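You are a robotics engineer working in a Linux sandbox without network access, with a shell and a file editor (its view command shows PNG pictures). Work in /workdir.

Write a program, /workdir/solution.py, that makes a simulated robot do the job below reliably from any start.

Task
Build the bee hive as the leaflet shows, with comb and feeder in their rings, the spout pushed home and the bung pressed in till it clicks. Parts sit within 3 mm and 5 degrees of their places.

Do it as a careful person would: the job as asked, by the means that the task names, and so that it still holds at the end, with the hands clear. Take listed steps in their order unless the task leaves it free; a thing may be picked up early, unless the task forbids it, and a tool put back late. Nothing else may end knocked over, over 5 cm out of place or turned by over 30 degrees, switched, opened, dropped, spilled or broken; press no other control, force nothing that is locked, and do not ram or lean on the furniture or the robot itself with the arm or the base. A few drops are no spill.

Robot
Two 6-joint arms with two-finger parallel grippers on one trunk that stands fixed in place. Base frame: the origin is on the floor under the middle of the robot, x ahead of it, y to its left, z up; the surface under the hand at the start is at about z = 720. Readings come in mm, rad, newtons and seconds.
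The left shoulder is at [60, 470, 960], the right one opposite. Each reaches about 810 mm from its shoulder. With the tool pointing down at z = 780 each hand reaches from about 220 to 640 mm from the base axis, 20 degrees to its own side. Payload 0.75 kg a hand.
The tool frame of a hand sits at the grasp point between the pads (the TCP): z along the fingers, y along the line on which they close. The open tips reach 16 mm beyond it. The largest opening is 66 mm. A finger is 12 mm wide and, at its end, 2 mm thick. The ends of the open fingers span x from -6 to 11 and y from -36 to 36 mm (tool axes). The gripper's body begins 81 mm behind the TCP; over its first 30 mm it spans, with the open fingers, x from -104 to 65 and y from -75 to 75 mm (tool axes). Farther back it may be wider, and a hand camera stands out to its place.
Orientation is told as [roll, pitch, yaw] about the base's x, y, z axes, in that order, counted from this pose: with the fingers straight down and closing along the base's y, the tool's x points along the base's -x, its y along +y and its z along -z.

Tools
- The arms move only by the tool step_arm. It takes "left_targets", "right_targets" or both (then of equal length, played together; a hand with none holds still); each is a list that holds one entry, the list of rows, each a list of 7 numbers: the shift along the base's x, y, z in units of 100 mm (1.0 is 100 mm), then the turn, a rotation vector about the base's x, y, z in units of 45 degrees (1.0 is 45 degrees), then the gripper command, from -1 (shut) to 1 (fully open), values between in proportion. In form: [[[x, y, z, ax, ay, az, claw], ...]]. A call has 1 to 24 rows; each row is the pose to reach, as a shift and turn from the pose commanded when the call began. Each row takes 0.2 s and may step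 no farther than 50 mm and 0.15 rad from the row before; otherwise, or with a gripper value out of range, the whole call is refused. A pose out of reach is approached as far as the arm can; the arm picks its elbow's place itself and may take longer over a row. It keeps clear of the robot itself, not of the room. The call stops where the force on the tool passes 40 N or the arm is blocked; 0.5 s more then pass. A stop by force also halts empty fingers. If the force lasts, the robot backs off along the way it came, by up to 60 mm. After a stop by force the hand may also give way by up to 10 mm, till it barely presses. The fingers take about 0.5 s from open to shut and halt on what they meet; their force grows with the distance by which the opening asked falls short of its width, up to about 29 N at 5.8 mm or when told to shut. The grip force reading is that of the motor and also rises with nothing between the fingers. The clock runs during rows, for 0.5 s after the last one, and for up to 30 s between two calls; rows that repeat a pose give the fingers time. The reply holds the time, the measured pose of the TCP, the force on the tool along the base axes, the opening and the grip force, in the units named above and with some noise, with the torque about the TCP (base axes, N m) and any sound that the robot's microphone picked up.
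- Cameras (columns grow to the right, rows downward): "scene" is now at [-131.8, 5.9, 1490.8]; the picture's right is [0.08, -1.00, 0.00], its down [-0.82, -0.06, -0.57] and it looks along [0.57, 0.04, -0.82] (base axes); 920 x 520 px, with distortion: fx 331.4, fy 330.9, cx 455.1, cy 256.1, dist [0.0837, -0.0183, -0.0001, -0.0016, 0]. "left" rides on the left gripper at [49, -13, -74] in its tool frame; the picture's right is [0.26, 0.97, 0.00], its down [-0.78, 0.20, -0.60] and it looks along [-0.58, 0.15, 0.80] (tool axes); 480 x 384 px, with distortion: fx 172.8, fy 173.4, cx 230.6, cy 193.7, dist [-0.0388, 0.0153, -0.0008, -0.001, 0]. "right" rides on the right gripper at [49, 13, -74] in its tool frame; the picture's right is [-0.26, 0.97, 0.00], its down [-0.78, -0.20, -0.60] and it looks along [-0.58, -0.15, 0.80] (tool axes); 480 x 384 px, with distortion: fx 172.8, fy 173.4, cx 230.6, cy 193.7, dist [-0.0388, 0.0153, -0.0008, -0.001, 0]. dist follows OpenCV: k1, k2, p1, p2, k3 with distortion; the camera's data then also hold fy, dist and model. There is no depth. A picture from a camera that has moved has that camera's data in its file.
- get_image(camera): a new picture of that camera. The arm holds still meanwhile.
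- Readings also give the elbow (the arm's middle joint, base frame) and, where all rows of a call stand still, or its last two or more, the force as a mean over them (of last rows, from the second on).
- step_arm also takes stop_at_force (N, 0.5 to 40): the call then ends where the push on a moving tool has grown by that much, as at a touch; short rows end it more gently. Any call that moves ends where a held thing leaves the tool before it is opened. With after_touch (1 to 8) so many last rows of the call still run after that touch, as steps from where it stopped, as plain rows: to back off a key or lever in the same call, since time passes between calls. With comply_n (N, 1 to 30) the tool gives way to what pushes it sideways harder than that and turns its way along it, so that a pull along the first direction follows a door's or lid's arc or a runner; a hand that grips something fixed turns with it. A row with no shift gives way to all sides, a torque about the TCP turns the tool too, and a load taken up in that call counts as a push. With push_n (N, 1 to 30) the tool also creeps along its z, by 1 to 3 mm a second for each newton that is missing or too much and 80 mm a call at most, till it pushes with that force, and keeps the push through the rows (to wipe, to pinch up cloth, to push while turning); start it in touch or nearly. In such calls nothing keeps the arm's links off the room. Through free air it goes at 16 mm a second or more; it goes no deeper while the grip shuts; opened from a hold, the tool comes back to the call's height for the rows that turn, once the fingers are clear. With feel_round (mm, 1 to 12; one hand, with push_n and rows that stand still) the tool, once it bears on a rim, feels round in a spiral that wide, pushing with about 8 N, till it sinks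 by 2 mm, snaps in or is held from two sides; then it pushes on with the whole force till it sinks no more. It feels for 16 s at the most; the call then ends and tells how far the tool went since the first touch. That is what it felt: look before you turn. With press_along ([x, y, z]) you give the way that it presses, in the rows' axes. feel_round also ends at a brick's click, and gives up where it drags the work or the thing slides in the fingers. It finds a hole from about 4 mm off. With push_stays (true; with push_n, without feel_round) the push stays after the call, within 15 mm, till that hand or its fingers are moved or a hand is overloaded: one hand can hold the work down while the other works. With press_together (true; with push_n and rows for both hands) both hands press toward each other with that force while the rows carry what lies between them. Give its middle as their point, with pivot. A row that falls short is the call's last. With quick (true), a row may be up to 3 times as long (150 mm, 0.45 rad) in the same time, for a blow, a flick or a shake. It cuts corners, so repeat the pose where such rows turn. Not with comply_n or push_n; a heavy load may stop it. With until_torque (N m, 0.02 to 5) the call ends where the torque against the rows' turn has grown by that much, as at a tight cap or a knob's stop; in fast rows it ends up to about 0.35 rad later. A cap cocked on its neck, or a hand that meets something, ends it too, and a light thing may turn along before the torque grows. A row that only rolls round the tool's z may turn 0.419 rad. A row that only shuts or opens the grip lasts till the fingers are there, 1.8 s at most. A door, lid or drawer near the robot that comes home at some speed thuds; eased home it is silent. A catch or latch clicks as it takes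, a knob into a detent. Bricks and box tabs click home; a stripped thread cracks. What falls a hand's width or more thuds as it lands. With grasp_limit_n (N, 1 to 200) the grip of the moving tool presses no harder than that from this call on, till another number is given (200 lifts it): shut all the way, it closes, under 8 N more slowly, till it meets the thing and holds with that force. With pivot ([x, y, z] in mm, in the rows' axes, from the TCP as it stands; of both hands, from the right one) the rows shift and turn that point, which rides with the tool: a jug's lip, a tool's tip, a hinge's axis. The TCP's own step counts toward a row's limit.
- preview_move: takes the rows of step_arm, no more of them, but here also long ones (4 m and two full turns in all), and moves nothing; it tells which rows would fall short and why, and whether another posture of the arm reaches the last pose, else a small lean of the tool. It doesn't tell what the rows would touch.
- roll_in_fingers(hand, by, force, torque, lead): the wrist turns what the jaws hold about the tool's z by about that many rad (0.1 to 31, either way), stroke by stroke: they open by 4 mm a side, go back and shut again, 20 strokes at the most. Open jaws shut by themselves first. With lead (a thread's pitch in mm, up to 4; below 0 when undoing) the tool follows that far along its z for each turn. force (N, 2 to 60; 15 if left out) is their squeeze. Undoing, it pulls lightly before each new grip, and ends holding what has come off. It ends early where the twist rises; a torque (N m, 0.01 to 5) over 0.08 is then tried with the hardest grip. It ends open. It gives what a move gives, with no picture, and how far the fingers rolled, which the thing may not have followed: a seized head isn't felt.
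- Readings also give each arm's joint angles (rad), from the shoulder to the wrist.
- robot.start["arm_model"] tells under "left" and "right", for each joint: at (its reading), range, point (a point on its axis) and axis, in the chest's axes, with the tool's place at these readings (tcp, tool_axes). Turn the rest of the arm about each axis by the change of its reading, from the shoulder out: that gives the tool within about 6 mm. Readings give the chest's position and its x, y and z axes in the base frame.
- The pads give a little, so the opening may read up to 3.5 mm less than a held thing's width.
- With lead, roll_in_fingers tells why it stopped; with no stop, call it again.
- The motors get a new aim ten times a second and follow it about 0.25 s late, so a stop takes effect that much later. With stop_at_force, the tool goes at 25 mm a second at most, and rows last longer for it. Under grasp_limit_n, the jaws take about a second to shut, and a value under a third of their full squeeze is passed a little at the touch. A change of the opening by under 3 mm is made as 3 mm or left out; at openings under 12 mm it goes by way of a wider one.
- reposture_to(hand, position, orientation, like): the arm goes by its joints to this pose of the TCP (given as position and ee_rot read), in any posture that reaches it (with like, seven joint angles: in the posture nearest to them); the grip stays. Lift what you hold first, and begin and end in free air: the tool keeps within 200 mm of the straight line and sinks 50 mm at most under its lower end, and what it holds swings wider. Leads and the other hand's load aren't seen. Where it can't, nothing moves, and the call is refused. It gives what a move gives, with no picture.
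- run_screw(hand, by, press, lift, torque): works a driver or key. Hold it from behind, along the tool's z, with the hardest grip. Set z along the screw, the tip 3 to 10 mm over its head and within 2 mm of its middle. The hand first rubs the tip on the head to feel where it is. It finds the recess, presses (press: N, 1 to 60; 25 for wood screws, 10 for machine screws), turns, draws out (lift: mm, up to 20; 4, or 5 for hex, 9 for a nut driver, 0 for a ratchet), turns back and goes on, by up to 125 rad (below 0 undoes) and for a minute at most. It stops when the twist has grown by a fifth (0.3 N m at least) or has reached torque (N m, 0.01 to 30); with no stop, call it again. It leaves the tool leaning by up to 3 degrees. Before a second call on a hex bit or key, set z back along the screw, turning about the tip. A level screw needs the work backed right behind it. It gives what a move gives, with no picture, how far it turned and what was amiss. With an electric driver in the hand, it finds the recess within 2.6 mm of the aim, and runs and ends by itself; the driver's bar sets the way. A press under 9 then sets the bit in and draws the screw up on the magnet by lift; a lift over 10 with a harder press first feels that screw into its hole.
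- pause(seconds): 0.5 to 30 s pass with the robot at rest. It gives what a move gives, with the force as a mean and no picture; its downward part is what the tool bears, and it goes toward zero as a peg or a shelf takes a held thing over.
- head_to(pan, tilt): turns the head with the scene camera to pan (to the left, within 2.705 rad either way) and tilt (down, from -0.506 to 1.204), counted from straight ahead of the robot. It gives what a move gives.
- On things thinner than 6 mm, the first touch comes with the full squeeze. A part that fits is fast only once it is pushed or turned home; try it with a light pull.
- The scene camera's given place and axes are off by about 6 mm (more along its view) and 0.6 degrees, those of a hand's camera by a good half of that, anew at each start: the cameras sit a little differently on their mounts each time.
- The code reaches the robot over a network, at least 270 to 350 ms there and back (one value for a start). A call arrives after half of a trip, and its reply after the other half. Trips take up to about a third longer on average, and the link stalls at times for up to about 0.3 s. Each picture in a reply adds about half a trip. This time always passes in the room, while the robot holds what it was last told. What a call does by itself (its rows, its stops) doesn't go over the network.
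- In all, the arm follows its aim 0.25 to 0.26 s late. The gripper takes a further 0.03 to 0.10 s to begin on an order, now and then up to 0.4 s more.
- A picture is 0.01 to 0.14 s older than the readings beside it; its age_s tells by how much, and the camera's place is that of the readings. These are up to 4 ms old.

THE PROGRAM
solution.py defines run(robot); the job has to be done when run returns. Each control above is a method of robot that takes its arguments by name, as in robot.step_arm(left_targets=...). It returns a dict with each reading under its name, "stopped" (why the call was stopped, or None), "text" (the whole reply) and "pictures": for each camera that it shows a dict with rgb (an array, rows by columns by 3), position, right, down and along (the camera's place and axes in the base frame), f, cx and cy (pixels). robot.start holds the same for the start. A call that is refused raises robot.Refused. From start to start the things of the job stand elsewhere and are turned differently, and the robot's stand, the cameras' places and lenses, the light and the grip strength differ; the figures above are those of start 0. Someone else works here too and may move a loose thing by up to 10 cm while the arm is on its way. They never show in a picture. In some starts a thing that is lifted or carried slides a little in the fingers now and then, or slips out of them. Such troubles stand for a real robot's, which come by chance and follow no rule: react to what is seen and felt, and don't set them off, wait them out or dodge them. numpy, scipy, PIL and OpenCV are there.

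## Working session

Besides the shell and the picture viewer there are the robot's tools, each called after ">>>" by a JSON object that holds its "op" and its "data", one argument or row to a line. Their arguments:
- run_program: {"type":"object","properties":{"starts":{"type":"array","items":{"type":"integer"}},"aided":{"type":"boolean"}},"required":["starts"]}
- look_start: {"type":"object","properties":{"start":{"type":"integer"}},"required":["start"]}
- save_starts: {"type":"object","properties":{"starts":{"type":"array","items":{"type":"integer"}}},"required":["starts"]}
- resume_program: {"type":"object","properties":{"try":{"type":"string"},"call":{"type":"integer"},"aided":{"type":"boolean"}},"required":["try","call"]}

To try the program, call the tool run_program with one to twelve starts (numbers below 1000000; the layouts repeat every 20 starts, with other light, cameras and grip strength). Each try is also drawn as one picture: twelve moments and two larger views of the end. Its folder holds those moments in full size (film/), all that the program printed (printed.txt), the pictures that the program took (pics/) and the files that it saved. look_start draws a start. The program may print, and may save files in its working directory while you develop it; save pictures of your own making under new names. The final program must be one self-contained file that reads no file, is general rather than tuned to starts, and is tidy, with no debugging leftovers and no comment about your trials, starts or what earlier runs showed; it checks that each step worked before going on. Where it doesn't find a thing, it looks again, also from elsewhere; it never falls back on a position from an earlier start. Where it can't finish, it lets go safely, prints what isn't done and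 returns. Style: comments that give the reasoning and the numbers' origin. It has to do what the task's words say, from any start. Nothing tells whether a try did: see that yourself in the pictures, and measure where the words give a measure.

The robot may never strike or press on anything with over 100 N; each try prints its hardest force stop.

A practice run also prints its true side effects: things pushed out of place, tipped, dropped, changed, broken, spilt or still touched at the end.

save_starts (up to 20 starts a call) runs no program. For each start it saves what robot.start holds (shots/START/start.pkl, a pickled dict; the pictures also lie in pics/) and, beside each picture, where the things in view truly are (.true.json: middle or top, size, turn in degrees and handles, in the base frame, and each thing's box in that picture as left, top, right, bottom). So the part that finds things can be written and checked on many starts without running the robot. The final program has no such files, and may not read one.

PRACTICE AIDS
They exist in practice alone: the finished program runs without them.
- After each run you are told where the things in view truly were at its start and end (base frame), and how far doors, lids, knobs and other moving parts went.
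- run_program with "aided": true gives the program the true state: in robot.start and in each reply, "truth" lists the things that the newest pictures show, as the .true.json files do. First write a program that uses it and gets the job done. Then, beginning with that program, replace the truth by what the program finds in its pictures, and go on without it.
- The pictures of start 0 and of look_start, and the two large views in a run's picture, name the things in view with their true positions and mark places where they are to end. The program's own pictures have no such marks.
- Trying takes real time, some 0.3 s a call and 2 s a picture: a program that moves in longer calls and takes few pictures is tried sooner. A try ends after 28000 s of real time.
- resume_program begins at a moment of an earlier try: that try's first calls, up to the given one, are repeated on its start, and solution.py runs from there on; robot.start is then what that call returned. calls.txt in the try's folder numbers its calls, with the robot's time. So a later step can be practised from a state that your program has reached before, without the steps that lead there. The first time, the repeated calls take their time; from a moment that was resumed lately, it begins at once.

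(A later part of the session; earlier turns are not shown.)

```bash
cd /workdir; sed -n 1,480p src/g_job.py
```

```text
# ---------------------------------------------------------------- the job

# On what and where each part belongs, in the leaflet's order. The frames are 60,
# 45, 40 and 40 high, and a honey frame's bottom is 5 thick. Every part goes in
# along its own -z.
SEATS = {
    'comb': ('floor', shift(0, 0, FLOOR_H)),
    'blue frame': ('floor', shift(0, 0, FLOOR_H)),
    'spout': ('blue frame', shift(0, SPOUT_SHANK - HALF, HOLE_Z) @ turn(X, 90) @ turn(Z, 90)),
    'green frame': ('blue frame', shift(0, 0, 60)),
    'first yellow frame': ('green frame', shift(0, 0, 45)),
    'second yellow frame': ('first yellow frame', shift(0, 0, 40)),
    'feeder': ('second yellow frame', shift(0, 0, 5)),
    'lid': ('second yellow frame', shift(0, 0, 40)),
    'bung': ('lid', shift(0, 0, LID_H - BUNG_SHANK)),
}
# How far before its seat a part first meets the ring, the pegs or the hole.
GUIDE = dict.fromkeys(SEATS, PEG_H) | {'comb': 5, 'feeder': 4, 'spout': SPOUT_SHANK, 'bung': BUNG_SHANK}
# From how far before its seat it is brought straight in, clear of the comb and the walls.
BEFORE = {name: GUIDE[name] + 19 for name in SEATS} | {'blue frame': 45, 'feeder': 55}
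LEANS = range(-50, 51, 10)
AROUND = range(0, 360, 20)
ATTEMPTS = 6
Plan = collections.namedtuple('Plan', 'cost side grasp opening goal')


def grasp(point, azimuth, lean):
    """The tool's pose with its pads at this point.

    It leans about the line on which the fingers close, so the pads stay upright.
    """
    return shift(*point) @ turn(Z, azimuth) @ turn(Y, lean) @ DOWN @ inv(PAD)


def tiptoe(point, azimuth, lean):
    """Like grasp(), with the fingertips' lowest spot at the point."""
    corner = FINGER[-1, 1] * np.clip(lean / 20, -1, 1)
    return shift(0, 0, FINGER[-1, 1] * abs(np.sin(lean * DEG)) - corner * np.sin(lean * DEG)) @ \
        grasp(point, azimuth, lean) @ shift(corner, 0, -8)


def grasps(name):
    """The ways to hold a part, in its own frame."""
    if name == 'lid':       # by a batten, the tips 2.5 mm over the plate
        return [grasp((0, y, LID_H + 10.5), azimuth, lean)
                for y in (-49.3, 49.3) for azimuth in (0, 180) for lean in LEANS]
    if name == 'floor':     # across its ring, only to drag it
        return [tiptoe((0, 0, FLOOR_H), azimuth, lean) for azimuth in AROUND for lean in LEANS[1:-1]]
    if not SHAPES[name].round:
        # By a wall; a peg fits between the pads. Leaning far, the hand moves off the next wall.
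        z = SHAPES[name].edges[:, 2].max() - PEG_H - 17
        return [turn(Z, wall) @ shift(0, -PEG_X, z) @ turn(Z, azimuth)
                @ grasp((-0.5 * (lean - np.clip(lean, -30, 30)), 0, 0), 0, lean)
                for wall in (0, 90, 180, 270) for azimuth in (0, 180) for lean in LEANS]
    # The pads' heights keep the tips off the rings and the lid, and leave the spout's shank free.
    z, upturned = {'comb': (17.5, 12), 'feeder': (19, 12), 'bung': (21.5, 15), 'spout': (37, 27)}[name]
    ways = [grasp((0, 0, z), azimuth, lean) for azimuth in AROUND for lean in LEANS]
    ways += [grasp((0, 0, upturned), azimuth, lean) @ shift(0, 0, -2.5)
             for azimuth in AROUND for lean in (-135, 135, 180)]
    if name == 'comb':      # by its top disc, should it stand deep in a frame
        ways += [tiptoe((0, 0, 24.5), azimuth, lean) for azimuth in range(0, 360, 15) for lean in (-20, 0, 20)]
    # Lying, it has its x up. Then it can also be held end to end, where room is short.
    ends = shift(10 if name == 'comb' else 1, 0, SHAPES[name].centre[2])
    return ways + [(ends if azimuth % 180 else shift(1, 0, z)) @ turn(Y, 90) @ grasp(0 * Z, azimuth, lean)
                   for azimuth in (0, 90, 180, 270) for lean in range(-50, 51, 5)]


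def width_of(name, G):
    """What the pads span in a grasp."""
    if abs(G[2, 1]) > 0.7:
        return 2 * SHAPES[name].centre[2]
    if name == 'comb':
        return 36 if (G @ PAD)[2, 3] > 28 else 48
    return {'lid': 18, 'floor': 62, 'feeder': 33, 'bung': 27.6, 'spout': 22}.get(name, HALF - INNER)


def makeshift(name, G):
    """A cost for grasps other than the best: deep, from behind the part and by its sides."""
    return (G[2, 2] > -0.1) + abs(G[2, 1]) + 2.5 * (name == 'comb' and width_of(name, G) == 36)


def from_above(T):
    """Whether the tool leans by 65 degrees at most, with its pads side by side."""
    return T[2, 2] < -0.42 and abs(T[2, 1]) < 0.5


def alike(name, T):
    """The poses in which a part is as well placed as in T."""
    if name in ('blue frame', 'floor'):
        return [T]
    return [T @ turn(Z, angle) for angle in (AROUND if SHAPES[name].round else (0, 180))]


def nearest(name, T, goal):
    """The goal turned about its axis as near to the pose T as serves equally well."""
    if SHAPES[name].round:
        return goal @ turn(Z, heading((inv(goal) @ T)[:3, 0]))
    return max(alike(name, goal), key=lambda G: G[:3, 0] @ T[:3, 0])


def miss(name, T, goal):
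    """The offset along the goal's axes and the degrees by which a part misses it."""
    D = inv(nearest(name, T, goal)) @ T
    return (inv(goal) @ T)[:3, 3], norm(rotvec(D[:3, :3])) / DEG


class Job(Rig):

    def __init__(self, robot):
        super().__init__(robot)
        self.built = []
        self.inspected = set()      # loose parts seen from near by since they last moved
        self.source = {}            # where each part was last picked up
        self.fallen = set()         # parts that may have toppled, and were not made sure of since
        self.chocks = None          # the spout's pose in its chocks
        self.views = 0

    # -- finding the parts

    def loose(self):
        return [name for name in self.world.parts() if name not in BOARDS and not self.world.parent[name]]

    def lay_out(self, name, T, camera=None):
        """Starts a loose part anew at T. If a camera showed it there, it shares that camera's error."""
        world = self.world
        world.put(name, camera, inv(world.pose(camera)) @ T, spread(5, 4))
        ray = np.r_[unit(inv(world.local[name])[:3, 3]), 0 * Z]
        world.attach(name, None, np.outer(ray, ray) * 50 ** 2 * bool(camera and not world.aloft(name)))
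        world.slip(name, 6)
        world.stand(name)
        self.inspected.discard(name)

    def mistrust(self, name):
        """Allows that a part has been knocked about. If it is round, it may have toppled."""
        self.world.loosen(name, spread(5, 3))
        if SHAPES[name].round:
            self.fallen.add(name)

    def overview(self):
        """Parks the arms and brings the layout up to date from the scene camera."""
        world = self.world
        for side in SIDES:
            self.park(side)
        picture = self.picture('scene')
        if 'scene camera' not in world.local:
            world.put('scene camera', None, picture.told, spread(6, 0.6))
        new = []
        for name in SHAPES:
            if world.parent.get(name) or (name == 'floor' and self.built) or name in self.fallen:
                continue
            score = 0
            if name in world.local:
                sight, T = world.sight(picture, name), world.relative('scene camera', name)[0]
                score = sight.match(T, 2)[0]
                if score > 2 * FOUND or sight.edges(T)[1] < 0.6 or name in BOARDS or world.aloft(name):
                    continue
            found = world.search(picture, name)
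            if found and found[0][0] > max(FOUND, 1.5 * score):
                self.lay_out(name, found[0][1], 'scene camera')
                new.append(name)
        for name in sorted(new, key=lambda name: name not in BOARDS):
            world.stand(name)       # only now is it known on what
            world.track(picture, name)

    def look_for(self, picture, name, circles=()):
        """Searches a picture for a loose part and keeps the find that fits best; tells whether one did.

        A round part may have toppled even untouched, and a flat one that was dropped may
        lean on something. Such a pose has to fit a little better than the usual one.
        """
        world, shape, before, handled = self.world, SHAPES[name], self.world.__dict__, name in self.source
        poses = [T for score, T in world.search(picture, name, circles, handled or shape.round)[:4] if score > FOUND]
        if handled and name in ('spout', 'bung') and SEATS[name][0] in self.built:
            seat = world.pose(SEATS[name][0]) @ SEATS[name][1]
            poses.append(seat @ shift(0, 0, GUIDE[name] / 2))
            if name == 'bung':      # it may also lean in its hole, with its head on the lid
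                poses += [seat @ shift(0, 0, 22) @ turn(Z, angle) @ turn(X, 30) @ shift(0, 0, -14)
                          for angle in AROUND[::2]]
        finds = [(0.75 * FOUND, before, False)]
        for T, lean in itertools.product(poses, [0, 10] if handled and not shape.round else [0]):
            world.__dict__ = copy.deepcopy(before)
            self.lay_out(name, T, f'{picture.camera} camera')
            world.loosen(name, spread((0, 0, lean), (lean, lean, 0)))
            if world.track(picture, name, True):
                toppled = world.rest(name) is not shape.rests[0] or (not shape.round and T[2, 2] < 0.9)
                unlikely = lean > 0 or (toppled and not handled)
                finds.append((world.score(picture, name) - 0.05 * unlikely, world.__dict__, toppled))
        _, world.__dict__, toppled = max(finds, key=first)
        if toppled:
            self.fallen.add(name)
        return world.__dict__ is not before

    def spot(self, picture, name, untwin=False):
        """Finds a loose part in a hand's picture, also if it has been moved."""
        world = self.world
        if name != 'floor' and world.aloft(name):
            self.see_hive(picture, (1, 5))
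        return ((name not in self.fallen and world.track(picture, name, untwin))
                or self.look_for(picture, name, [(world.pose(name)[:3, 3], 130)]))

    def inspect(self, name, side):
        """Looks at a part from near by; tells whether it is there.

        The blue frame is seen from its front or back. A fallen part may rest in any
        way, which a chance pattern can mimic, so two views have to agree on it.
        """
        world, shape, best = self.world, SHAPES[name], 0
        for count in range(4):
            T = world.pose(name)
            centre, azimuths, elevations = apply(T, shape.centre), range(0, 360, 30), (60, 75, 45)
            if name == 'blue frame':
                azimuths = [heading(T[:3, 0]) + a + b for a in (-90, 90) for b in (-35, 0, 35)]
                elevations = (50, 40)
            # Rolling the wrist from view to view sets its errors apart from the camera's.
            self.views += 1
            roll, twirl = (0, 1.3, -1.3)[self.views % 3], (0.5, -0.5)[self.views % 2]
            last = heading(world.pose(f'{side} camera')[:3, 3] - centre)

            def cost(q, azimuth):
                return (0.4 * abs(q[5] - roll) + 0.5 * abs(q[3] - twirl)
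                        + 2 * (name in self.fallen and abs(wrap(azimuth - last)) < 50))

            q = self.viewpoint(side, centre, np.array([130, 165, 210]) + shape.radius, azimuths, elevations,
                               cost, room=25 + 3 * np.sqrt(world.doubt(None, side)[:3, :3].trace() / 3))
            if q is None:
                return False
            self.travel(side, q, FULL_OPENING)
            picture = self.picture(side)
            if not self.spot(picture, name, untwin=True):
                return False
            D = inv(T) @ world.pose(name)
            change = norm(apply(D, shape.centre) - shape.centre)
            agreed, best = change < 40, max(best, world.score(picture, name))
            if name in self.fallen:
                agreed = count and change < 8 and D[2, 2] > 0.94 and best > 1.25 * FOUND
            if agreed and (name != 'blue frame' or abs(D[0, 0]) > 0.8):
                self.inspected.add(name)
                self.fallen.discard(name)
                return True
        return False

    def nearer_side(self, name):
        middle = np.mean(self.world.area(), 0)[1]
        return 'left' if self.world.pose(name)[1, 3] > middle else 'right'

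    def inspect_anyhow(self, name):
        side = self.nearer_side(name)
        for side in (side, other_side(side)):
            self.park(other_side(side))
            if self.inspect(name, side):
                return True
        return False

    def wide_views(self):
        """Pictures of the whole table: from the head, then from each hand at two places."""
        for side in SIDES:
            self.park(side)
        yield self.picture('scene')
        low, high = self.world.area()
        for side, share in zip(np.repeat(SIDES, 2), (0.85, 0.6, 0.15, 0.4)):
            self.park(other_side(side))
            target = np.r_[low + (0.5, share) * (high - low), TABLE_Z]
            q = self.viewpoint(side, target, (330, 400), AROUND, (75, 60), lambda *_: 0)
            if q is not None:
                self.travel(side, q, FULL_OPENING)
                yield self.picture(side)

    def make_sure_of(self, name):
        """Sees a part from near by. If it isn't where it seemed, searches the table for it."""
        world = self.world
        if name in self.inspected or (name in world.local and self.inspect_anyhow(name)):
            return
        world.forget(name)
        self.mistrust(name)
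        for picture in self.wide_views():
            if self.look_for(picture, name) and self.inspect_anyhow(name):
                return
            world.forget(name)
        raise Setback(f'the {name} is nowhere to be seen')

    def survey(self):
        """Finds all parts. Seeing each from near by also calibrates the arms."""
        if not all(board in self.world.local for board in BOARDS):
            raise Setback('the two boards are not to be seen')
        for side in SIDES:
            for name in self.loose():
                if name == 'floor' or (self.nearer_side(name) == side and name not in self.inspected):
                    self.inspect(name, side)
            self.park(side)
        for name in ('floor', *SEATS):
            self.make_sure_of(name)
        self.chocks = self.world.pose('spout')

    def see_hive(self, picture, slides=(0,)):
        """Fits the hive's top parts that show well; tells whether any did."""
        world = self.world
        names = [name for name in ['floor'] + self.built if not SHAPES[name].round][::-1][:3]
        shown = [name for name in names if len(world.sight(picture, name).edges(
            world.relative(f'{picture.camera} camera', name)[0])[0]) > 20]
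        return world.follow(picture, shown, 'floor', slides)

    def find_hive(self, side):
        """Measures the hive anew with a hand that has a clear view. A touch may have shoved it."""
        if not self.see_hive(self.picture(side), (1, 5, 15, 30)):
            raise Setback('the hive is not where it was')

    def see(self, side, name):
        """Fits the hive and a part on it or on its way there; tells whether the part showed."""
        picture = self.picture(side)
        self.see_hive(picture)
        return self.world.follow(picture, [name], name, (0, 4, 8))

    # -- taking hold

    def plan(self, name, ways, goals=(), before=0 * Z, ignore=(), here=None, sides=SIDES, width=None):
        """The hand and grasp that serve best where the part is, at one of the goals and before it, or None.

        The fingers open 20 mm beyond the width, or 12 at the goal and in a tight
        spot. A width of 0 keeps them shut.
        """
        here, options = self.world.pose(name) if here is None else here, []
        for side, (index, G) in itertools.product(sides, enumerate(ways)):
            if not from_above(here @ G):
                continue
            take = [inverse(side, here @ G @ shift(0, 0, -back)) for back in (0, 25, 55)]
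            cost = self.strain(side, take) + 1.5 * (1 + (here @ G)[2, 2]) + makeshift(name, G)
            for goal in goals or [here]:
                if cost < np.inf and from_above(goal @ G):
                    give = [inverse(side, T @ G) for T in (goal, shift(*before) @ goal)]
                    total = cost + self.strain(side, give) + self.distaste(side, [take[0], give[0]])
                    options += [(total + 2.5 * (slack < 20), side, index, slack, take, give, goal)
                                for slack in ((20, 12) if width is None else (20,))]
        obstacles = {side: self.obstacles(side, [name, *ignore, *sides]) for side in sides}
        itself, good, room_here = Solids([(here, SHAPES[name].solids)]), [], {}
        for cost, side, index, slack, take, give, goal in sorted(options, key=first):
            if cost == np.inf or (good and cost > min(good, key=first).cost):
                break
            span = width_of(name, ways[index]) if width is None else width
            opening = min(span + slack, FULL_OPENING) if span else 0
            if (side, index, slack) not in room_here:
                room_here[side, index, slack] = min(self.clearance(side, take, obstacles[side], opening),
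                                                    self.clearance(side, take[:1], itself, opening) + 4)
            room = room_here[side, index, slack]
            if room > 2.5:
                room = min(room, self.clearance(side, give, obstacles[side], min(span + 12, opening)))
            if room > 2.5:
                good.append(Plan(cost + 0.1 * max(0, 9 - room), side, ways[index], opening, goal))
        return min(good, key=first, default=None)

    def access(self, name, ways, **options):
        """The hand and grasp for working on a part where it is."""
        plan = self.plan(name, ways, **options)
        if not plan:
            raise Setback(f'no way to get at the {name}')
        return plan.side, plan.grasp

    def reach(self, side, name, G, opening, near=24, tolerance=1.5):
        """Brings the hand to so near before the grasp G, looking at the part last thing."""
        world = self.world
        self.park(other_side(side))
        self.travel(side, inverse(side, world.pose(name) @ G @ shift(0, 0, -55)), opening)
        planned, seen = world.pose(name) @ G, True
        if world.parent[name]:
            self.find_hive(side)
        else:
            world.slip(name, 1)
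            seen = self.spot(self.picture(side), name)
        T = world.pose(name) @ G
        if not seen or distance_apart(T, planned) > 25:
            raise Setback(f'the {name} is not where it was')
        self.slide(side, T @ shift(0, 0, -near))
        self.settle(side, T @ shift(0, 0, -near), world.pose(side)[:3, 3], (tolerance, tolerance, 2.5))
        return T

    def shut(self, side, name, width, force=200):
        self.source[name] = self.world.pose(name)
        self.grip(side, 0, force)
        if not width - 5 < self.world.opening[side] < (51 if name == 'comb' else width + 3):    # any of its discs
            self.mistrust(name)
            raise Setback(f'the fingers missed the {name}')

    def pick(self, name, plan):
        world, side, G = self.world, plan.side, plan.grasp
        T = self.reach(side, name, G, plan.opening)
        self.slide(side, T, 8)
        self.settle(side, T, world.pose(side)[:3, 3], (1.2, 1.2, 1.5))
        self.shut(side, name, width_of(name, G))
        world.pinch(name, side, G)
        self.lift(side, 25)

    def let_go(self, side, name, parent, rise=35):
        self.grip(side, min(self.world.opening[side] + 13.5, FULL_OPENING))
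        self.world.attach(name, parent, spread(2, 2))
        self.lift(side, rise)

    def tool_for(self, name, goal):
        """The tool's pose that puts the held part at the goal."""
        T = self.world.pose(name)
        if T[:3, 0] @ goal[:3, 0] > 0.97:       # a round part needn't be turned the last bit
            goal = nearest(name, T, goal)
        return goal @ inv(self.world.local[name])

    def set_down(self, side, name, goal):
        world = self.world
        self.travel(side, inverse(side, shift(0, 0, 25) @ self.tool_for(name, goal)))
        world.follow(self.picture(side), [name], name, (2, 4, 8))
        T = self.tool_for(name, goal)
        self.slide(side, shift(0, 0, 8) @ T)
        self.slide(side, shift(0, 0, -1.5) @ T, 4, free=False)
        self.let_go(side, name, None)
        world.loosen(name, spread(2, 2))
        world.stand(name)
        self.inspected.discard(name)

    def free_places(self, name, keep_off=(), rest=None):
        """Places on level ground away from the other parts and these points, first those near the site.

        Each is a list of the poses in which the part can rest there.
        """
        world, shape, site = self.world, SHAPES[name], self.site()[:3, 3]
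        rest, groups = shape.rests[0] if rest is None else rest, world.groups((name, *BOARDS, *SIDES))
        keep_off = [*keep_off, world.pose('floor')[:3, 3]]
        groups += [(world.pose(board), SHAPES[board].solids[1:]) for board in BOARDS]
        groups += [(shift(*point), [post(0, 0, 115, 0, 40)]) for point in keep_off]
        groups.append((self.chocks, [post(0, 0, 35, 0, 110)]))      # room to grasp the spout from behind
        others, size = Solids(groups), norm(apply(rest, shape.skin)[:, :2]).max()
        low, high = world.area()
        spots = []
        for point in grid(*map(np.arange, low + (45 + size, 130), high - (110, 130), (15, 15)), [0]):
            room = others.distance(point[None] + (TABLE_Z + 24) * Z, 200)[0] - size
            heights = {world.ground(name, shift(*point + 12 * np.array([x, y, 0])) @ rest)
                       for x in (-1, 1) for y in (-1, 1) if room > 8}
            if len(heights) == 1 and None not in heights and not world.framed(point):
                point[2] = heights.pop()
                spots.append((norm(point - site) - 4 * min(room, 55), shift(*point)))
        chosen = []
        for _, F in sorted(spots, key=first):
            if len(chosen) < 14 and all(norm(F[:3, 3] - other[:3, 3]) > 60 for other in chosen):
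                chosen.append(F)
                yield [F @ turn(Z, angle) @ rest for angle in (AROUND[::2] if lying(rest) or not shape.round else [0])]

    def relocate(self, name, places, suits=lambda T: True):
        """Moves a part to the handiest of the first few places in reach; tells whether there was one."""
        ways = grasps(name)
        places = ([goal for T in poses if suits(T) for goal in alike(name, T)] for poses in places)
        plans = filter(None, (self.plan(name, ways, goals, 25 * Z) for goals in places if goals))
        plan = self.plan(name, ways) and min(itertools.islice(plans, 5), key=first, default=None)
        if plan:
            self.pick(name, plan)
            self.set_down(plan.side, name, plan.goal)
        return bool(plan)

    def make_room(self, name, ways, width=None):
        """Sets one or two neighbours of a part aside, if they leave no way to grasp it."""
        world, here = self.world, self.world.pose(name)[:3, 3]
        near = sorted(set(self.loose()) - {name, 'floor', 'spout'},
                      key=lambda other: norm(world.pose(other)[:3, 3] - here))
        for others in (near[:1], near[1:2], near[:2]):
            if self.plan(name, ways, width=width):
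                return
            for other in others if self.plan(name, ways, ignore=others, width=width) else ():
                self.make_sure_of(other)
                if not self.relocate(other, self.free_places(other, [here])):
                    break

    def make_handy(self, name, goals, before):
        """Plans a part's way to one of the goals.

        While no grasp serves both ends, the part is turned where it stands, or set
        down where one does. Failing that it is laid where it can be stood up, or
        first brought out into the open as it is.
        """
        world, shape, ways = self.world, SHAPES[name], grasps(name)

        def handy(T):
            return self.plan(name, ways, goals, before, here=T)

        def can_stand_up(T):
            return self.plan(name, ways, alike(name, T @ inv(shape.rests[1]) @ shape.rests[0]), 25 * Z, here=T)
```

```bash
cd /workdir; sed -n 481,1003p src/g_job.py
```

```text
        for _ in range(4):
            self.make_room(name, ways)
            plan = self.plan(name, ways, goals, before)
            if plan:
                return plan
            stopovers = [(self.free_places(name), handy)]
            if shape.round:
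                stopovers.append((self.free_places(name, rest=shape.rests[1]), can_stand_up))
                stopovers.append((self.free_places(name, rest=world.rest(name)),))
            elif not world.aloft(name):
                stopovers.insert(0, ([[world.pose(name) @ turn(Z, angle) for angle in (90, 180, 270)]], handy))
            if not any(self.relocate(name, *stopover) for stopover in stopovers):
                break
            self.make_sure_of(name)
        raise Setback(f'no way to bring the {name} to its place')

    # -- the floor

    def site(self):
        """Where the floor is to lie: between the boards, near the table's front edge.

        There both arms reach the top of the hive. The entrance faces the left
        shoulder, so that this arm pushes the spout straight away from itself.
        """
        centre = np.mean([self.world.pose(board)[:3, 3] for board in BOARDS], 0) - 80 * X
        return shift(*centre[:2], TABLE_Z) @ turn(Z, heading(SHOULDER['left'] - centre) + 90)

    def clear_site(self):
        """Sets the small parts aside that lie in the floor's way or next to the site."""
        site = self.site()
        way = np.linspace(apply(self.world.pose('floor'), SHAPES['floor'].centre), site[:3, 3], 8)
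        keep_off = np.vstack([way, apply(site, -45 * Y)])
        for name in ('feeder', 'bung', 'comb'):
            if norm(keep_off - self.world.pose(name)[:3, 3]).min() < 112 + SHAPES[name].radius:
                self.make_sure_of(name)
                if not self.relocate(name, self.free_places(name, keep_off)):
                    raise Setback(f'no better place for the {name}')

    def plan_drag(self, goal):
        """The hand, grasp and course that bring the floor nearest to the goal."""
        world, shape = self.world, SHAPES['floor']
        here, middle = world.pose('floor'), shift(*shape.centre)
        A, B = here @ middle, goal @ middle
        way, angle = B[:3, 3] - A[:3, 3], wrap(heading(B[:3, 0]) - heading(A[:3, 0]))
        solids = Solids(world.groups(('floor', *SIDES)))
        skin = np.vstack([box_edges(solid, 12)[:, :3] for solid in shape.solids[-2:]])
        turns = [angle * share for share in (1, 0.75, 0.5, 0.3, 0.15, 0)]
        turns += [-np.sign(angle) * step for step in (90, 60, 30)] if abs(angle) > 120 else []
        courses = []
        for share, degrees in itertools.product((1, 0.5, 0), turns):
            left = (1 - share) * norm(way) + min(abs(wrap(angle - degrees)), 170) * 0.9
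            course = [shift(*share * way * min(1, 1.5 * s)) @ A @ turn(Z, degrees * s) @ inv(middle)
                      for s in np.linspace(0, 1, 13)]
            rooms = [solids.distance(apply(T, skin)).min() for T in course]
            if (share or degrees) and min(rooms) > min(5, rooms[0] - 0.5):
                courses.append((left, course))
        starts = [(side, G) for side, G in itertools.product(SIDES, grasps('floor'))
                  if self.strain(side, [inverse(side, here @ G @ shift(0, 0, -55))]) < np.inf]
        for _, course in sorted(courses, key=first):
            options = []
            for side, G in starts:
                path = [inverse(side, T @ G) for T in course[::2]]
                cost = self.strain(side, path)
                if cost < 2 and np.abs(np.diff(path, axis=0)).max() < 0.9:
                    options.append((cost + 4 * (1 + G[2, 2]), side, G, path))
            for _, side, G, path in sorted(options, key=first)[:40]:
                if self.clearance(side, path, self.obstacles(side, ['floor', *SIDES]), FULL_OPENING) > 10:
                    return side, G, course
        raise Setback('no way to move the floor')

    def lay_floor(self):
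        """Drags the floor to the site by its ring, in as many grasps as the turn takes."""
        world, goal = self.world, self.site()
        for _ in range(6):
            self.make_sure_of('floor')
            offset, degrees = miss('floor', world.pose('floor'), goal)
            if norm(offset) < 15 and degrees < 8:
                return
            side, G, course = self.plan_drag(goal)
            # The ring is only 4 mm narrower than the open fingers, and 5 mm high.
            T = self.reach(side, 'floor', G, FULL_OPENING, near=10, tolerance=0.8)
            self.slide(side, shift(0, 0, -1.5) @ T, 4, free=False)
            self.shut(side, 'floor', width_of('floor', G))
            world.attach('floor', side, spread(1, 1))
            poses = [T @ G for T in course]
            self.drive(side, [q for A, B in zip(poses, poses[1:]) for q in straight(side, A, B, 25)], False, 1)
            self.grip(side, FULL_OPENING)
            world.attach('floor', None, spread(3, (2, 2, 8)))
            world.stand('floor')
            self.inspected.discard('floor')
            self.lift(side, 40)
            self.inspect('floor', side)
        raise Setback('the floor does not get to its place')

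    # -- building

    def watch(self, side, name, goal, tools):
        """Puts this hand's camera where it sees the part go in, clear of the other's poses."""
        world, worker = self.world, other_side(side)
        more = [group for T in tools for group in arm_solids(worker, inverse(worker, T), world.opening[worker] + 13.5)]
        more += [(goal @ shift(0, 0, z), SHAPES[name].solids) for z in (0, 45)]
        screen = Solids(more[:3] + world.groups((name, *SIDES)))
        skin, mount = apply(goal @ shift(0, 0, 5), SHAPES[name].skin[::3]), world.local[f'{side} camera']

        def cost(q, _):
            return 6 * screen.hide(skin, (forward(side, q) @ mount)[:3, 3]).mean() ** 2

        q = self.viewpoint(side, apply(goal, SHAPES[name].centre),
                           np.array([130, 160, 200, 240]) + SHAPES[name].radius, AROUND,
                           (50, 60, 40) if name == 'feeder' else (30, 40, 20), cost, more)
        if q is None:
            raise NoWay(f'no view of the place for the {name}')
        self.travel(side, q, FULL_OPENING)
        self.find_hive(side)

    def seat(self, name):
        """Where the part belongs, turned as near to how it is as serves equally well."""
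        base, T = SEATS[name]
        return nearest(name, self.world.pose(name), self.world.pose(base) @ T)

    def to_go(self, name):
        return (inv(self.seat(name)) @ self.world.pose(name))[:3, 3]

    def sticks(self, name):
        """Whether a push fit is in its hole, so that a pull would take the hive along."""
        if name not in ('spout', 'bung') or SEATS[name][0] not in self.built:
            return False
        offset, degrees = miss(name, self.world.pose(name), self.seat(name))
        return -4 < offset[2] < {'spout': SPOUT_SHANK + 0.5, 'bung': BUNG_SHANK - 3}[name] \
            and norm(offset[:2]) < 6 and degrees < 15

    def seated(self, name):
        """Whether the estimate has a part in its seat.

        Pegs and rings allow no in-between: a part that is down is in its place, and one
        that misses stands some 5 mm too high. So the limits across can be generous.
        """
        offset, degrees = miss(name, self.world.pose(name), self.seat(name))
        across, angle = (4.5, 7) if SHAPES[name].round else (7, 4.5)
        return abs(offset[2]) < 2.7 and norm(offset[:2]) < across and degrees < angle

    def tool_at(self, name, depth, rise=0):
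        """The tool's pose that holds the part so far before its seat."""
        return shift(0, 0, rise) @ self.seat(name) @ shift(0, 0, depth) @ inv(self.world.local[name])

    def fetch(self, name):
        """Brings a part before its seat, with the other hand watching. Gives the carrying hand."""
        world, base, before = self.world, SEATS[name][0], BEFORE[name]
        goal = self.seat(name) @ shift(0, 0, 4 * (name == 'bung'))      # the fingers don't follow it home
        plan = self.make_handy(name, alike(name, goal), before * goal[:3, 2])
        side, G, goal = plan.side, plan.grasp, plan.goal
        seat, watcher = inv(world.pose(base)) @ goal, other_side(side)
        self.pick(name, plan)
        tools = [goal @ shift(0, 0, z) @ G for z in (0, GUIDE[name], before)]

        def carry():
            self.travel(side, inverse(side, world.pose(base) @ seat @ shift(0, 0, before) @ G))

        try:    # the hive is best seen before the part hides it
            self.watch(watcher, name, goal, tools)
            carry()
        except NoWay:
            self.park(watcher)
            carry()
            self.watch(watcher, name, goal, tools)
        world.slip(name, 1.5)
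        if not self.see(side, name) | self.see(watcher, name):
            raise Setback(f'the {name} is not to be seen in the hand')
        return side

    def touch(self, side, name, lead):
        """Lowers a part 4 mm into its guide. If it stands on top, that presses but lightly.

        Gives by how much it has landed aside. The arm errs alike each time, so
        the next try aims off by the lead.
        """
        self.slide(side, shift(*lead) @ self.tool_at(name, GUIDE[name] + 5), 4)
        self.see(other_side(side), name)
        self.slide(side, shift(*lead) @ self.tool_at(name, GUIDE[name] - 4), 2, free=False)
        return (self.world.pose(name) - self.seat(name))[:3, 3] * (1, 1, 0)

    def rub(self, side, name, reach):
        """Strokes a part round its seat while the arm's spring bears on it, so that it drops in."""
        T, seat = self.world.pose(name), self.seat(name)
        middle = np.r_[(seat - T)[:2, 3], 50 * rotvec(seat[:3, :3] @ T[:3, :3].T)[2]]
        point = self.world.local[name][:3, 3]
        self.command(side, [stroked(side, self.aim[side], point, middle + stroke) for stroke in spiral(reach)])
        self.world.slip('floor', reach / 2)

    def look_again(self, side, name):
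        """Measures a held part anew, as it may have slid; tells whether the watching hand saw it."""
        self.world.slip(name, 1.5)
        self.world.slip('floor', 1.5)
        return self.see(other_side(side), name)

    def draw_back(self, side, name):
        self.lift(side, GUIDE[name] + 15 - self.to_go(name)[2])
        self.see(side, name)
        self.see(other_side(side), name)

    def lower(self, side, name):
        """Puts a part that fits loosely into its ring or onto its pegs."""
        on_top, lead = GUIDE[name] - 2.3, 0 * Z
        for _ in range(5):
            lead = lead - 0.7 * self.touch(side, name, lead)
            for reach in (3.5, 6):
                if self.to_go(name)[2] > on_top:
                    self.rub(side, name, reach)
            if self.to_go(name)[2] < on_top:
                self.slide(side, self.tool_at(name, -1.5), 3, free=False)
                if self.to_go(name)[2] > 1.5:
                    self.slide(side, self.tool_at(name, -3), free=False)
                    self.rub(side, name, 2.5)
            self.look_again(side, name)
            if self.seated(name):
                return
            self.draw_back(side, name)
        raise Setback(f'the {name} does not go into its place')

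    def push_backed(self, side):
        """Pushes the held spout on while the other hand's shut fingertips back the hive from behind."""
        world, helper = self.world, other_side(side)
        view, inward = world.joints(helper), -self.seat('spout')[:3, 2]
        # At the spout's height, or the frame would tip. The fingers taper, so they have to lean well back.
        choices = [grasp((0, HALF + 4, HOLE_Z), azimuth, lean) @ shift(0, 0, -8)
                   for azimuth in range(0, 360, 15) for lean in LEANS if abs(lean) > 25]
        plan = self.plan('blue frame', choices, sides=[helper], width=0)
        if not plan:
            raise NoWay('no hand to back the hive with')
        T = world.pose('blue frame') @ plan.grasp
        self.travel(helper, inverse(helper, shift(*15 * inward) @ T @ shift(0, 0, -15)), 0)
        self.slide(helper, shift(*6 * inward) @ T, 8)
        self.slide(helper, T, 3, free=False)
        poses = {hand: world.pose(hand) for hand in SIDES}
        # By turns, so that the two pushes never differ by more than friction takes up.
        for hand, force in ((side, 5), (helper, 8), (side, 13), (side, 5), (helper, 0), (side, 0)):
            self.press(hand, poses[hand], force, inward if hand == side else -inward)
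        self.slide(helper, shift(*20 * inward) @ world.pose(helper) @ shift(0, 0, -40))
        self.travel(helper, view, FULL_OPENING)

    def start_spout(self, side):
        """Sets the spout's nose into the entrance, where it sticks.

        It has to come within 0.7 mm, finer than the arm can aim. So it is drawn
        down the wall in a zigzag of 0.6 mm pitch, while the arm's spring bears on it.
        The light hive gives way to a push, so a miss feels like a hit. But if the
        nose is in, the hive follows when the hand draws back.
        """
        world, watcher, heights = self.world, other_side(side), np.linspace(3.6, -1.8, 10).repeat(2)

        def move(way):
            self.slide(side, shift(*way * self.seat('spout')[:3, 2]) @ world.pose(side), 2, free=False)

        def measure():
            world.loosen('floor', spread((2, 6, 0), (0, 0, 2)))
            self.find_hive(watcher)

        for _ in range(5):
            self.slide(side, self.tool_at('spout', SPOUT_SHANK + 4, heights[0]), 4)
            self.see(side, 'spout')
            self.slide(side, self.tool_at('spout', SPOUT_SHANK - 4, heights[0]), 2, free=False)
            across = 2.5 * self.seat('spout')[:3, 1] * (1, 1, 0)
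            self.wiggle(side, [self.tool_at('spout', SPOUT_SHANK - 6.5 + 0.7 * height, height) for height in heights],
                        world.pose('spout')[:3, 3], itertools.cycle([across, across, -across, -across]))
            measure()
            with contextlib.suppress(NoWay):
                self.push_backed(side)
            move(7)
            measure()
            if self.sticks('spout'):
                move(-3)
                return measure()
        raise Setback('the spout does not find the entrance')

    def start_bung(self, side):
        """Sets the bung into its hole, with no more force than the pads are sure to pass on.

        Pressed or rubbed on the rim it would tip in the fingers, so a miss is lifted and aimed anew.
        """
        self.clicked, lead = False, 0 * Z
        for _ in range(8):
            aside = self.touch(side, 'bung', lead)
            T, lead = self.world.pose(side), lead - 0.7 * aside
            for force in (5, 11, 0) if norm(aside) < 2.2 else ():
                if force < 10 or self.to_go('bung')[2] < BUNG_SHANK - 3:
                    self.press(side, T, force)
            self.look_again(side, 'bung')
            if self.clicked or self.sticks('bung'):
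                return
            self.draw_back(side, 'bung')
            if miss('bung', self.world.pose('bung'), self.seat('bung'))[1] > 15:
                break
        raise Setback('the bung does not find its hole')

    def push_bung(self):
        """Presses on the bung's head with the shut fingertips, ever harder till it clicks."""
        world = self.world
        top = SEATS['bung'][1][2, 3] + BUNG_H + max(self.to_go('bung')[2], 0)
        choices = [tiptoe((0, 0, top), azimuth, lean) for azimuth in AROUND for lean in LEANS[1:-1]]
        side, G = self.access('lid', choices, ignore=['bung'], width=0)
        T = self.reach(side, 'lid', G, 0, near=8)
        self.slide(side, shift(0, 0, -2) @ T, 4, free=False)
        for force in range(12, 34, 3):
            # The click comes 2 mm before the end. At a reading of 40 N the robot would stop.
            clicked = self.clicked
            self.press(side, T, force, reach=2.5 * (force > 12))
            if clicked or self.reply[f'{side}_wrist_force'][2] > 34:
                break
        self.press(side, T, 0)
        self.lift(side, 45)
        self.grip(side, FULL_OPENING)
        if not self.clicked:
            raise Setback('the bung has not clicked')
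        world.put('bung', 'lid', SEATS['bung'][1], spread((0.5, 0.5, 1.5), 1))
        self.look_over('bung', [side])

    def look_over(self, name, sides):
        """Measures a part where it was let go. The first hand is right over it, and may shade it."""
        self.world.slip('floor', 1)
        if not any([self.see(side, name) for side in sides]):
            self.park(sides[0])
            self.watch(other_side(sides[0]), name, self.seat(name), [])
            if not self.see(other_side(sides[0]), name):
                raise Setback(f'the {name} is not to be seen in its place')

    def release(self, side, name):
        self.let_go(side, name, SEATS[name][0], BEFORE[name] + 5)
        self.look_over(name, (side, other_side(side)))

    def draw_spout(self):
        """Slides the spout back, since the chocks beside it leave no room for a deep grasp."""
        world = self.world
        if norm((world.pose('spout') - self.chocks)[:3, 3]) > 10:
            return
        # The chocks reach up to its axis. The tips rest on them, and pinch lightly.
        ways = [inv(IN_CHOCKS) @ tiptoe((-8, 0, 12), azimuth, lean) for azimuth in (0, 180) for lean in LEANS]
        self.make_room('spout', ways, 10)
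        side, G = self.access('spout', ways, width=10)
        T = self.reach(side, 'spout', G, 29, near=14, tolerance=0.9)
        self.slide(side, shift(0, 0, -2) @ T, 4, free=False)
        self.shut(side, 'spout', 22, force=10)
        world.attach('spout', side, spread(0.5, 1))
        axis = world.pose('spout')[:3, 2]
        aim = goal = shift(*17 * axis) @ T
        for _ in range(3):      # the tips' friction on the chocks holds the hand back
            self.slide(side, aim, 4, free=False)
            short = (goal - world.pose(side))[:3, 3] @ axis
            if short < 2.5:
                break
            aim = shift(*short * axis) @ aim
        self.let_go(side, 'spout', None)
        world.loosen('spout', spread(3, 2))
        world.stand('spout')

    def push_spout(self):
        """Pushes the spout home with one finger while the other backs the wall from inside.

        So the light hive bears no net force and stays where it is.
        """
        world = self.world
        home = HALF - INNER + SPOUT_LENGTH - SPOUT_SHANK
        width = home + max(self.to_go('spout')[2], 0)
        choices = [grasp((0, 6 - INNER - FULL_OPENING / 2, HOLE_Z), azimuth, lean)
                   for azimuth in (0, 180) for lean in LEANS]
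        side, G = self.access('blue frame', choices, ignore=['spout'], width=width)
        T = self.reach(side, 'blue frame', G, FULL_OPENING, near=28)
        # The inner finger goes down along the wall, for the outer one to clear the spout.
        inward = world.pose('floor')[:3, 1]
        self.slide(side, shift(*-7 * inward) @ T @ shift(0, 0, -28), 3, free=False)
        self.slide(side, shift(*-7 * inward) @ T, 6, free=False)
        for span in (width, home):      # the hand keeps midway between the wall and the spout's end
            self.slide(side, shift(*((FULL_OPENING - span) / 2 - 6) * inward) @ T, 2, free=False)
            self.grip(side, 0)
        left = world.opening[side] - home
        if left < -5:
            raise Setback('the spout is not in the entrance')
        world.put('spout', 'blue frame', SEATS['spout'][1] @ shift(0, 0, max(left, 0)), spread((0.5, 0.5, 1.5), 1))
        self.grip(side, min(home + left + 12, FULL_OPENING))
        self.lift(side, 70)
        world.loosen('floor', spread((3, 3, 0), (0, 0, 2)))
        self.look_over('spout', [side])

    def confirm(self, name):
        """Takes in that a part sits in its seat, if what was seen allows it."""
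        world, (base, seat) = self.world, SEATS[name]
        if not self.seated(name):
            raise Setback(f'the {name} is not seated')
        world.attach(name, base, spread(0, 0))
        seat = nearest(name, world.local[name], seat)

        def measure():
            T, J = world.relative(base, name)
            return twist(inv(T) @ seat), J

        play = 1.2 if name in ('comb', 'feeder') else 0.5
        world.update(measure, spread((play, play, 0.2), (0.2, 0.2, 90 if SHAPES[name].round else 0.5)))
        self.built.append(name)

    def place(self, name):
        self.make_sure_of(name)
        if name == 'spout':
            if not self.sticks(name):
                self.draw_spout()
                side = self.fetch(name)
                self.start_spout(side)
                self.release(side, name)
            self.push_spout()
        elif name == 'bung':
            if not self.sticks(name):
                side = self.fetch(name)
                self.start_bung(side)
                self.release(side, name)
            self.push_bung()
        elif not self.seated(name):
            side = self.fetch(name)
            self.lower(side, name)
            self.release(side, name)
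            if name == 'blue frame':    # only its entrance tells whether it faces the right way
                self.park(other_side(side))
                self.inspect(name, side)
        self.confirm(name)

    # -- the whole

    def drop(self, name):
        """Takes in that a part has left the fingers: it lies on the hive or on the table below."""
        world = self.world
        world.attach(name, None, spread(3, 3))
        self.mistrust(name)
        if SEATS[name][0] in ('floor', *self.built) and norm(self.to_go(name)[:2]) < 15:
            world.local[name] = self.seat(name) @ shift(0, 0, GUIDE[name] / 2)
        else:
            F = world.footprint(name)
            self.lay_out(name, shift(*F[:2, 3], TABLE_Z + BOARD_H / 2) @ turn(Z, heading(F[:3, 0])) @ world.rest(name))

    def put_back(self, side, name):
        """Sets a held part down where it came from, but rather on the table than on the hive.

        If no place is in reach, it is set on whatever lies below.
        """
        world, source = self.world, self.source[name]
        if 'frame' in name and 4 < world.opening[side] < 12:       # it hangs by a peg
            pad = apply(inv(world.local[name]), PAD[:3, 3])
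            peg = np.sign(pad[0]) * PEG_X, 0, 2 * SHAPES[name].half[2] - PEG_H / 2
            world.put(name, side, world.local[name] @ shift(*pad - peg), spread(3, 8, shift(*peg)))
        with contextlib.suppress(NoWay):
            self.lift(side, 40)
            self.park(other_side(side))
        goals = [goal for poses in self.free_places(name) for T in poses for goal in alike(name, T)]
        for goal in [source] + goals if source[2, 3] < TABLE_Z + FLOOR_H else goals + [source]:
            with contextlib.suppress(NoWay):
                return self.set_down(side, name, goal)
        self.sink(side)
        self.drop(name)
        self.grip(side, min(world.opening[side] + 14, FULL_OPENING))
        self.lift(side, 40)

    def free_hands(self):
        """After a setback: puts back what is still held, opens the fingers and draws off."""
        world = self.world
        for side in SIDES:
            name = self.held(side)
            if self.asked[side] > 0:
                continue
            self.take(self.robot.pause(seconds=0.5))
            if name in SEATS and world.opening[side] < 4:
                self.drop(name)
            elif name in SEATS and not self.sticks(name):
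                self.put_back(side, name)
                continue
            elif name:
                world.attach(name, None, spread(4, 4))
            self.grip(side, min(world.opening[side] + 14, FULL_OPENING))
            self.lift(side, 40)
        for name in set(world.parts()) - {*self.built, *BOARDS}:
            if world.parent[name]:
                world.attach(name, None, spread(4, 4))

    def steps(self):
        """The steps in their order, each with what it is to bring about."""
        return [('finding the parts', self.survey), ('making room', self.clear_site),
                ('the floor', self.lay_floor)] + [
            (f'the {name}', functools.partial(self.place, name)) for name in SEATS]

    def begin(self):
        self.take(self.robot.head_to(pan=0.0, tilt=0.8))
        for side in SIDES:
            self.world.track(self.picture(side), side)

    def attempt(self, step):
        """Does a step, after a setback from a fresh look; tells whether it got done."""
        self.shunned = []
        for _ in range(ATTEMPTS):
            try:
                self.free_hands()
                self.overview()
                step()
                return True
            except Exception as setback:    # whatever it was, the hands have to be freed
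                print(f'Setback: {setback}')
                self.inspected.clear()
                self.shunned.append({side: self.world.joints(side) for side in SIDES})
                for side in SIDES:      # a false fit may have misled the estimate
                    self.world.loosen(f'{side} offset', np.diag(0.1 * OFFSET) ** 2)
        return False

    def withdraw(self):
        """Leaves with empty hands, as far as the way is clear."""
        for action in [self.free_hands] * 2 + [functools.partial(self.park, side) for side in SIDES]:
            try:
                action()
            except Exception as setback:
                print(f'Setback: {setback}')


def run(robot):
    job = Job(robot)
    job.begin()
    steps = job.steps()
    while steps and job.attempt(steps[0][1]):
        steps.pop(0)
    job.withdraw()
    print('Not done: ' + ', '.join(map(first, steps)) if steps else 'The hive is built.')
```

>>> {"op": "save_starts", "data": {
  "starts": [220,221,222,223,224,225,226,227,228,229,230,231,232,233,234,235,236,237,238,239]
}}

```text
shots/220: start.pkl, pics/000_scene.true.json, pics/000_right.true.json, pics/000_left.true.json
shots/221: start.pkl, pics/000_scene.true.json, pics/000_right.true.json, pics/000_left.true.json
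shots/222: start.pkl, pics/000_scene.true.json, pics/000_right.true.json, pics/000_left.true.json
shots/223: start.pkl, pics/000_scene.true.json, pics/000_right.true.json, pics/000_left.true.json
shots/224: start.pkl, pics/000_scene.true.json, pics/000_right.true.json, pics/000_left.true.json
shots/225: start.pkl, pics/000_scene.true.json, pics/000_right.true.json, pics/000_left.true.json
shots/226: start.pkl, pics/000_scene.true.json, pics/000_right.true.json, pics/000_left.true.json
shots/227: start.pkl, pics/000_scene.true.json, pics/000_right.true.json, pics/000_left.true.json
shots/228: start.pkl, pics/000_scene.true.json, pics/000_right.true.json, pics/000_left.true.json
shots/229: start.pkl, pics/000_scene.true.json, pics/000_right.true.json, pics/000_left.true.json
shots/230: start.pkl, pics/000_scene.true.json, pics/000_right.true.json, pics/000_left.true.json
shots/231: start.pkl, pics/000_scene.true.json, pics/000_right.true.json, pics/000_left.true.json
shots/232: start.pkl, pics/000_scene.true.json, pics/000_right.true.json, pics/000_left.true.json
shots/233: start.pkl, pics/000_scene.true.json, pics/000_right.true.json, pics/000_left.true.json
shots/234: start.pkl, pics/000_scene.true.json, pics/000_right.true.json, pics/000_left.true.json
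shots/235: start.pkl, pics/000_scene.true.json, pics/000_right.true.json, pics/000_left.true.json
shots/236: start.pkl, pics/000_scene.true.json, pics/000_right.true.json, pics/000_left.true.json
shots/237: start.pkl, pics/000_scene.true.json, pics/000_right.true.json, pics/000_left.true.json
shots/238: start.pkl, pics/000_scene.true.json, pics/000_right.true.json, pics/000_left.true.json
shots/239: start.pkl, pics/000_scene.true.json, pics/000_right.true.json, pics/000_left.true.json
```

>>> {"op": "save_starts", "data": {
  "starts": [240,241,242,243,244,245,246,247,248,249,250,251,252,253,254,255,256,257,258,259]
}}

```text
shots/240: start.pkl, pics/000_scene.true.json, pics/000_right.true.json, pics/000_left.true.json
shots/241: start.pkl, pics/000_scene.true.json, pics/000_right.true.json, pics/000_left.true.json
shots/242: start.pkl, pics/000_scene.true.json, pics/000_right.true.json, pics/000_left.true.json
shots/243: start.pkl, pics/000_scene.true.json, pics/000_right.true.json, pics/000_left.true.json
shots/244: start.pkl, pics/000_scene.true.json, pics/000_right.true.json, pics/000_left.true.json
shots/245: start.pkl, pics/000_scene.true.json, pics/000_right.true.json, pics/000_left.true.json
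shots/246: start.pkl, pics/000_scene.true.json, pics/000_right.true.json, pics/000_left.true.json
shots/247: start.pkl, pics/000_scene.true.json, pics/000_right.true.json, pics/000_left.true.json
shots/248: start.pkl, pics/000_scene.true.json, pics/000_right.true.json, pics/000_left.true.json
shots/249: start.pkl, pics/000_scene.true.json, pics/000_right.true.json, pics/000_left.true.json
shots/250: start.pkl, pics/000_scene.true.json, pics/000_right.true.json, pics/000_left.true.json
shots/251: start.pkl, pics/000_scene.true.json, pics/000_right.true.json, pics/000_left.true.json
shots/252: start.pkl, pics/000_scene.true.json, pics/000_right.true.json, pics/000_left.true.json
shots/253: start.pkl, pics/000_scene.true.json, pics/000_right.true.json, pics/000_left.true.json
shots/254: start.pkl, pics/000_scene.true.json, pics/000_right.true.json, pics/000_left.true.json
shots/255: start.pkl, pics/000_scene.true.json, pics/000_right.true.json, pics/000_left.true.json
shots/256: start.pkl, pics/000_scene.true.json, pics/000_right.true.json, pics/000_left.true.json
shots/257: start.pkl, pics/000_scene.true.json, pics/000_right.true.json, pics/000_left.true.json
shots/258: start.pkl, pics/000_scene.true.json, pics/000_right.true.json, pics/000_left.true.json
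shots/259: start.pkl, pics/000_scene.true.json, pics/000_right.true.json, pics/000_left.true.json
```

>>> {"op": "save_starts", "data": {
  "starts": [260,261,262,263,264,265,266,267,268,269,270,271,272,273,274,275,276,277,278,279]
}}

```text
shots/260: start.pkl, pics/000_scene.true.json, pics/000_right.true.json, pics/000_left.true.json
shots/261: start.pkl, pics/000_scene.true.json, pics/000_right.true.json, pics/000_left.true.json
shots/262: start.pkl, pics/000_scene.true.json, pics/000_right.true.json, pics/000_left.true.json
shots/263: start.pkl, pics/000_scene.true.json, pics/000_right.true.json, pics/000_left.true.json
shots/264: start.pkl, pics/000_scene.true.json, pics/000_right.true.json, pics/000_left.true.json
shots/265: start.pkl, pics/000_scene.true.json, pics/000_right.true.json, pics/000_left.true.json
shots/266: start.pkl, pics/000_scene.true.json, pics/000_right.true.json, pics/000_left.true.json
shots/267: start.pkl, pics/000_scene.true.json, pics/000_right.true.json, pics/000_left.true.json
shots/268: start.pkl, pics/000_scene.true.json, pics/000_right.true.json, pics/000_left.true.json
shots/269: start.pkl, pics/000_scene.true.json, pics/000_right.true.json, pics/000_left.true.json
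shots/270: start.pkl, pics/000_scene.true.json, pics/000_right.true.json, pics/000_left.true.json
shots/271: start.pkl, pics/000_scene.true.json, pics/000_right.true.json, pics/000_left.true.json
shots/272: start.pkl, pics/000_scene.true.json, pics/000_right.true.json, pics/000_left.true.json
shots/273: start.pkl, pics/000_scene.true.json, pics/000_right.true.json, pics/000_left.true.json
shots/274: start.pkl, pics/000_scene.true.json, pics/000_right.true.json, pics/000_left.true.json
shots/275: start.pkl, pics/000_scene.true.json, pics/000_right.true.json, pics/000_left.true.json
shots/276: start.pkl, pics/000_scene.true.json, pics/000_right.true.json, pics/000_left.true.json
shots/277: start.pkl, pics/000_scene.true.json, pics/000_right.true.json, pics/000_left.true.json
shots/278: start.pkl, pics/000_scene.true.json, pics/000_right.true.json, pics/000_left.true.json
shots/279: start.pkl, pics/000_scene.true.json, pics/000_right.true.json, pics/000_left.true.json
```

>>> {"op": "save_starts", "data": {
  "starts": [280,281,282,283,284,285,286,287,288,289,290,291,292,293,294,295,296,297,298,126]
}}

```text
shots/280: start.pkl, pics/000_scene.true.json, pics/000_right.true.json, pics/000_left.true.json
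shots/281: start.pkl, pics/000_scene.true.json, pics/000_right.true.json, pics/000_left.true.json
shots/282: start.pkl, pics/000_scene.true.json, pics/000_right.true.json, pics/000_left.true.json
shots/283: start.pkl, pics/000_scene.true.json, pics/000_right.true.json, pics/000_left.true.json
shots/284: start.pkl, pics/000_scene.true.json, pics/000_right.true.json, pics/000_left.true.json
shots/285: start.pkl, pics/000_scene.true.json, pics/000_right.true.json, pics/000_left.true.json
shots/286: start.pkl, pics/000_scene.true.json, pics/000_right.true.json, pics/000_left.true.json
shots/287: start.pkl, pics/000_scene.true.json, pics/000_right.true.json, pics/000_left.true.json
shots/288: start.pkl, pics/000_scene.true.json, pics/000_right.true.json, pics/000_left.true.json
shots/289: start.pkl, pics/000_scene.true.json, pics/000_right.true.json, pics/000_left.true.json
shots/290: start.pkl, pics/000_scene.true.json, pics/000_right.true.json, pics/000_left.true.json
shots/291: start.pkl, pics/000_scene.true.json, pics/000_right.true.json, pics/000_left.true.json
shots/292: start.pkl, pics/000_scene.true.json, pics/000_right.true.json, pics/000_left.true.json
shots/293: start.pkl, pics/000_scene.true.json, pics/000_right.true.json, pics/000_left.true.json
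shots/294: start.pkl, pics/000_scene.true.json, pics/000_right.true.json, pics/000_left.true.json
shots/295: start.pkl, pics/000_scene.true.json, pics/000_right.true.json, pics/000_left.true.json
shots/296: start.pkl, pics/000_scene.true.json, pics/000_right.true.json, pics/000_left.true.json
shots/297: start.pkl, pics/000_scene.true.json, pics/000_right.true.json, pics/000_left.true.json
shots/298: start.pkl, pics/000_scene.true.json, pics/000_right.true.json, pics/000_left.true.json
shots/126: start.pkl, pics/000_scene.true.json, pics/000_right.true.json, pics/000_left.true.json
```

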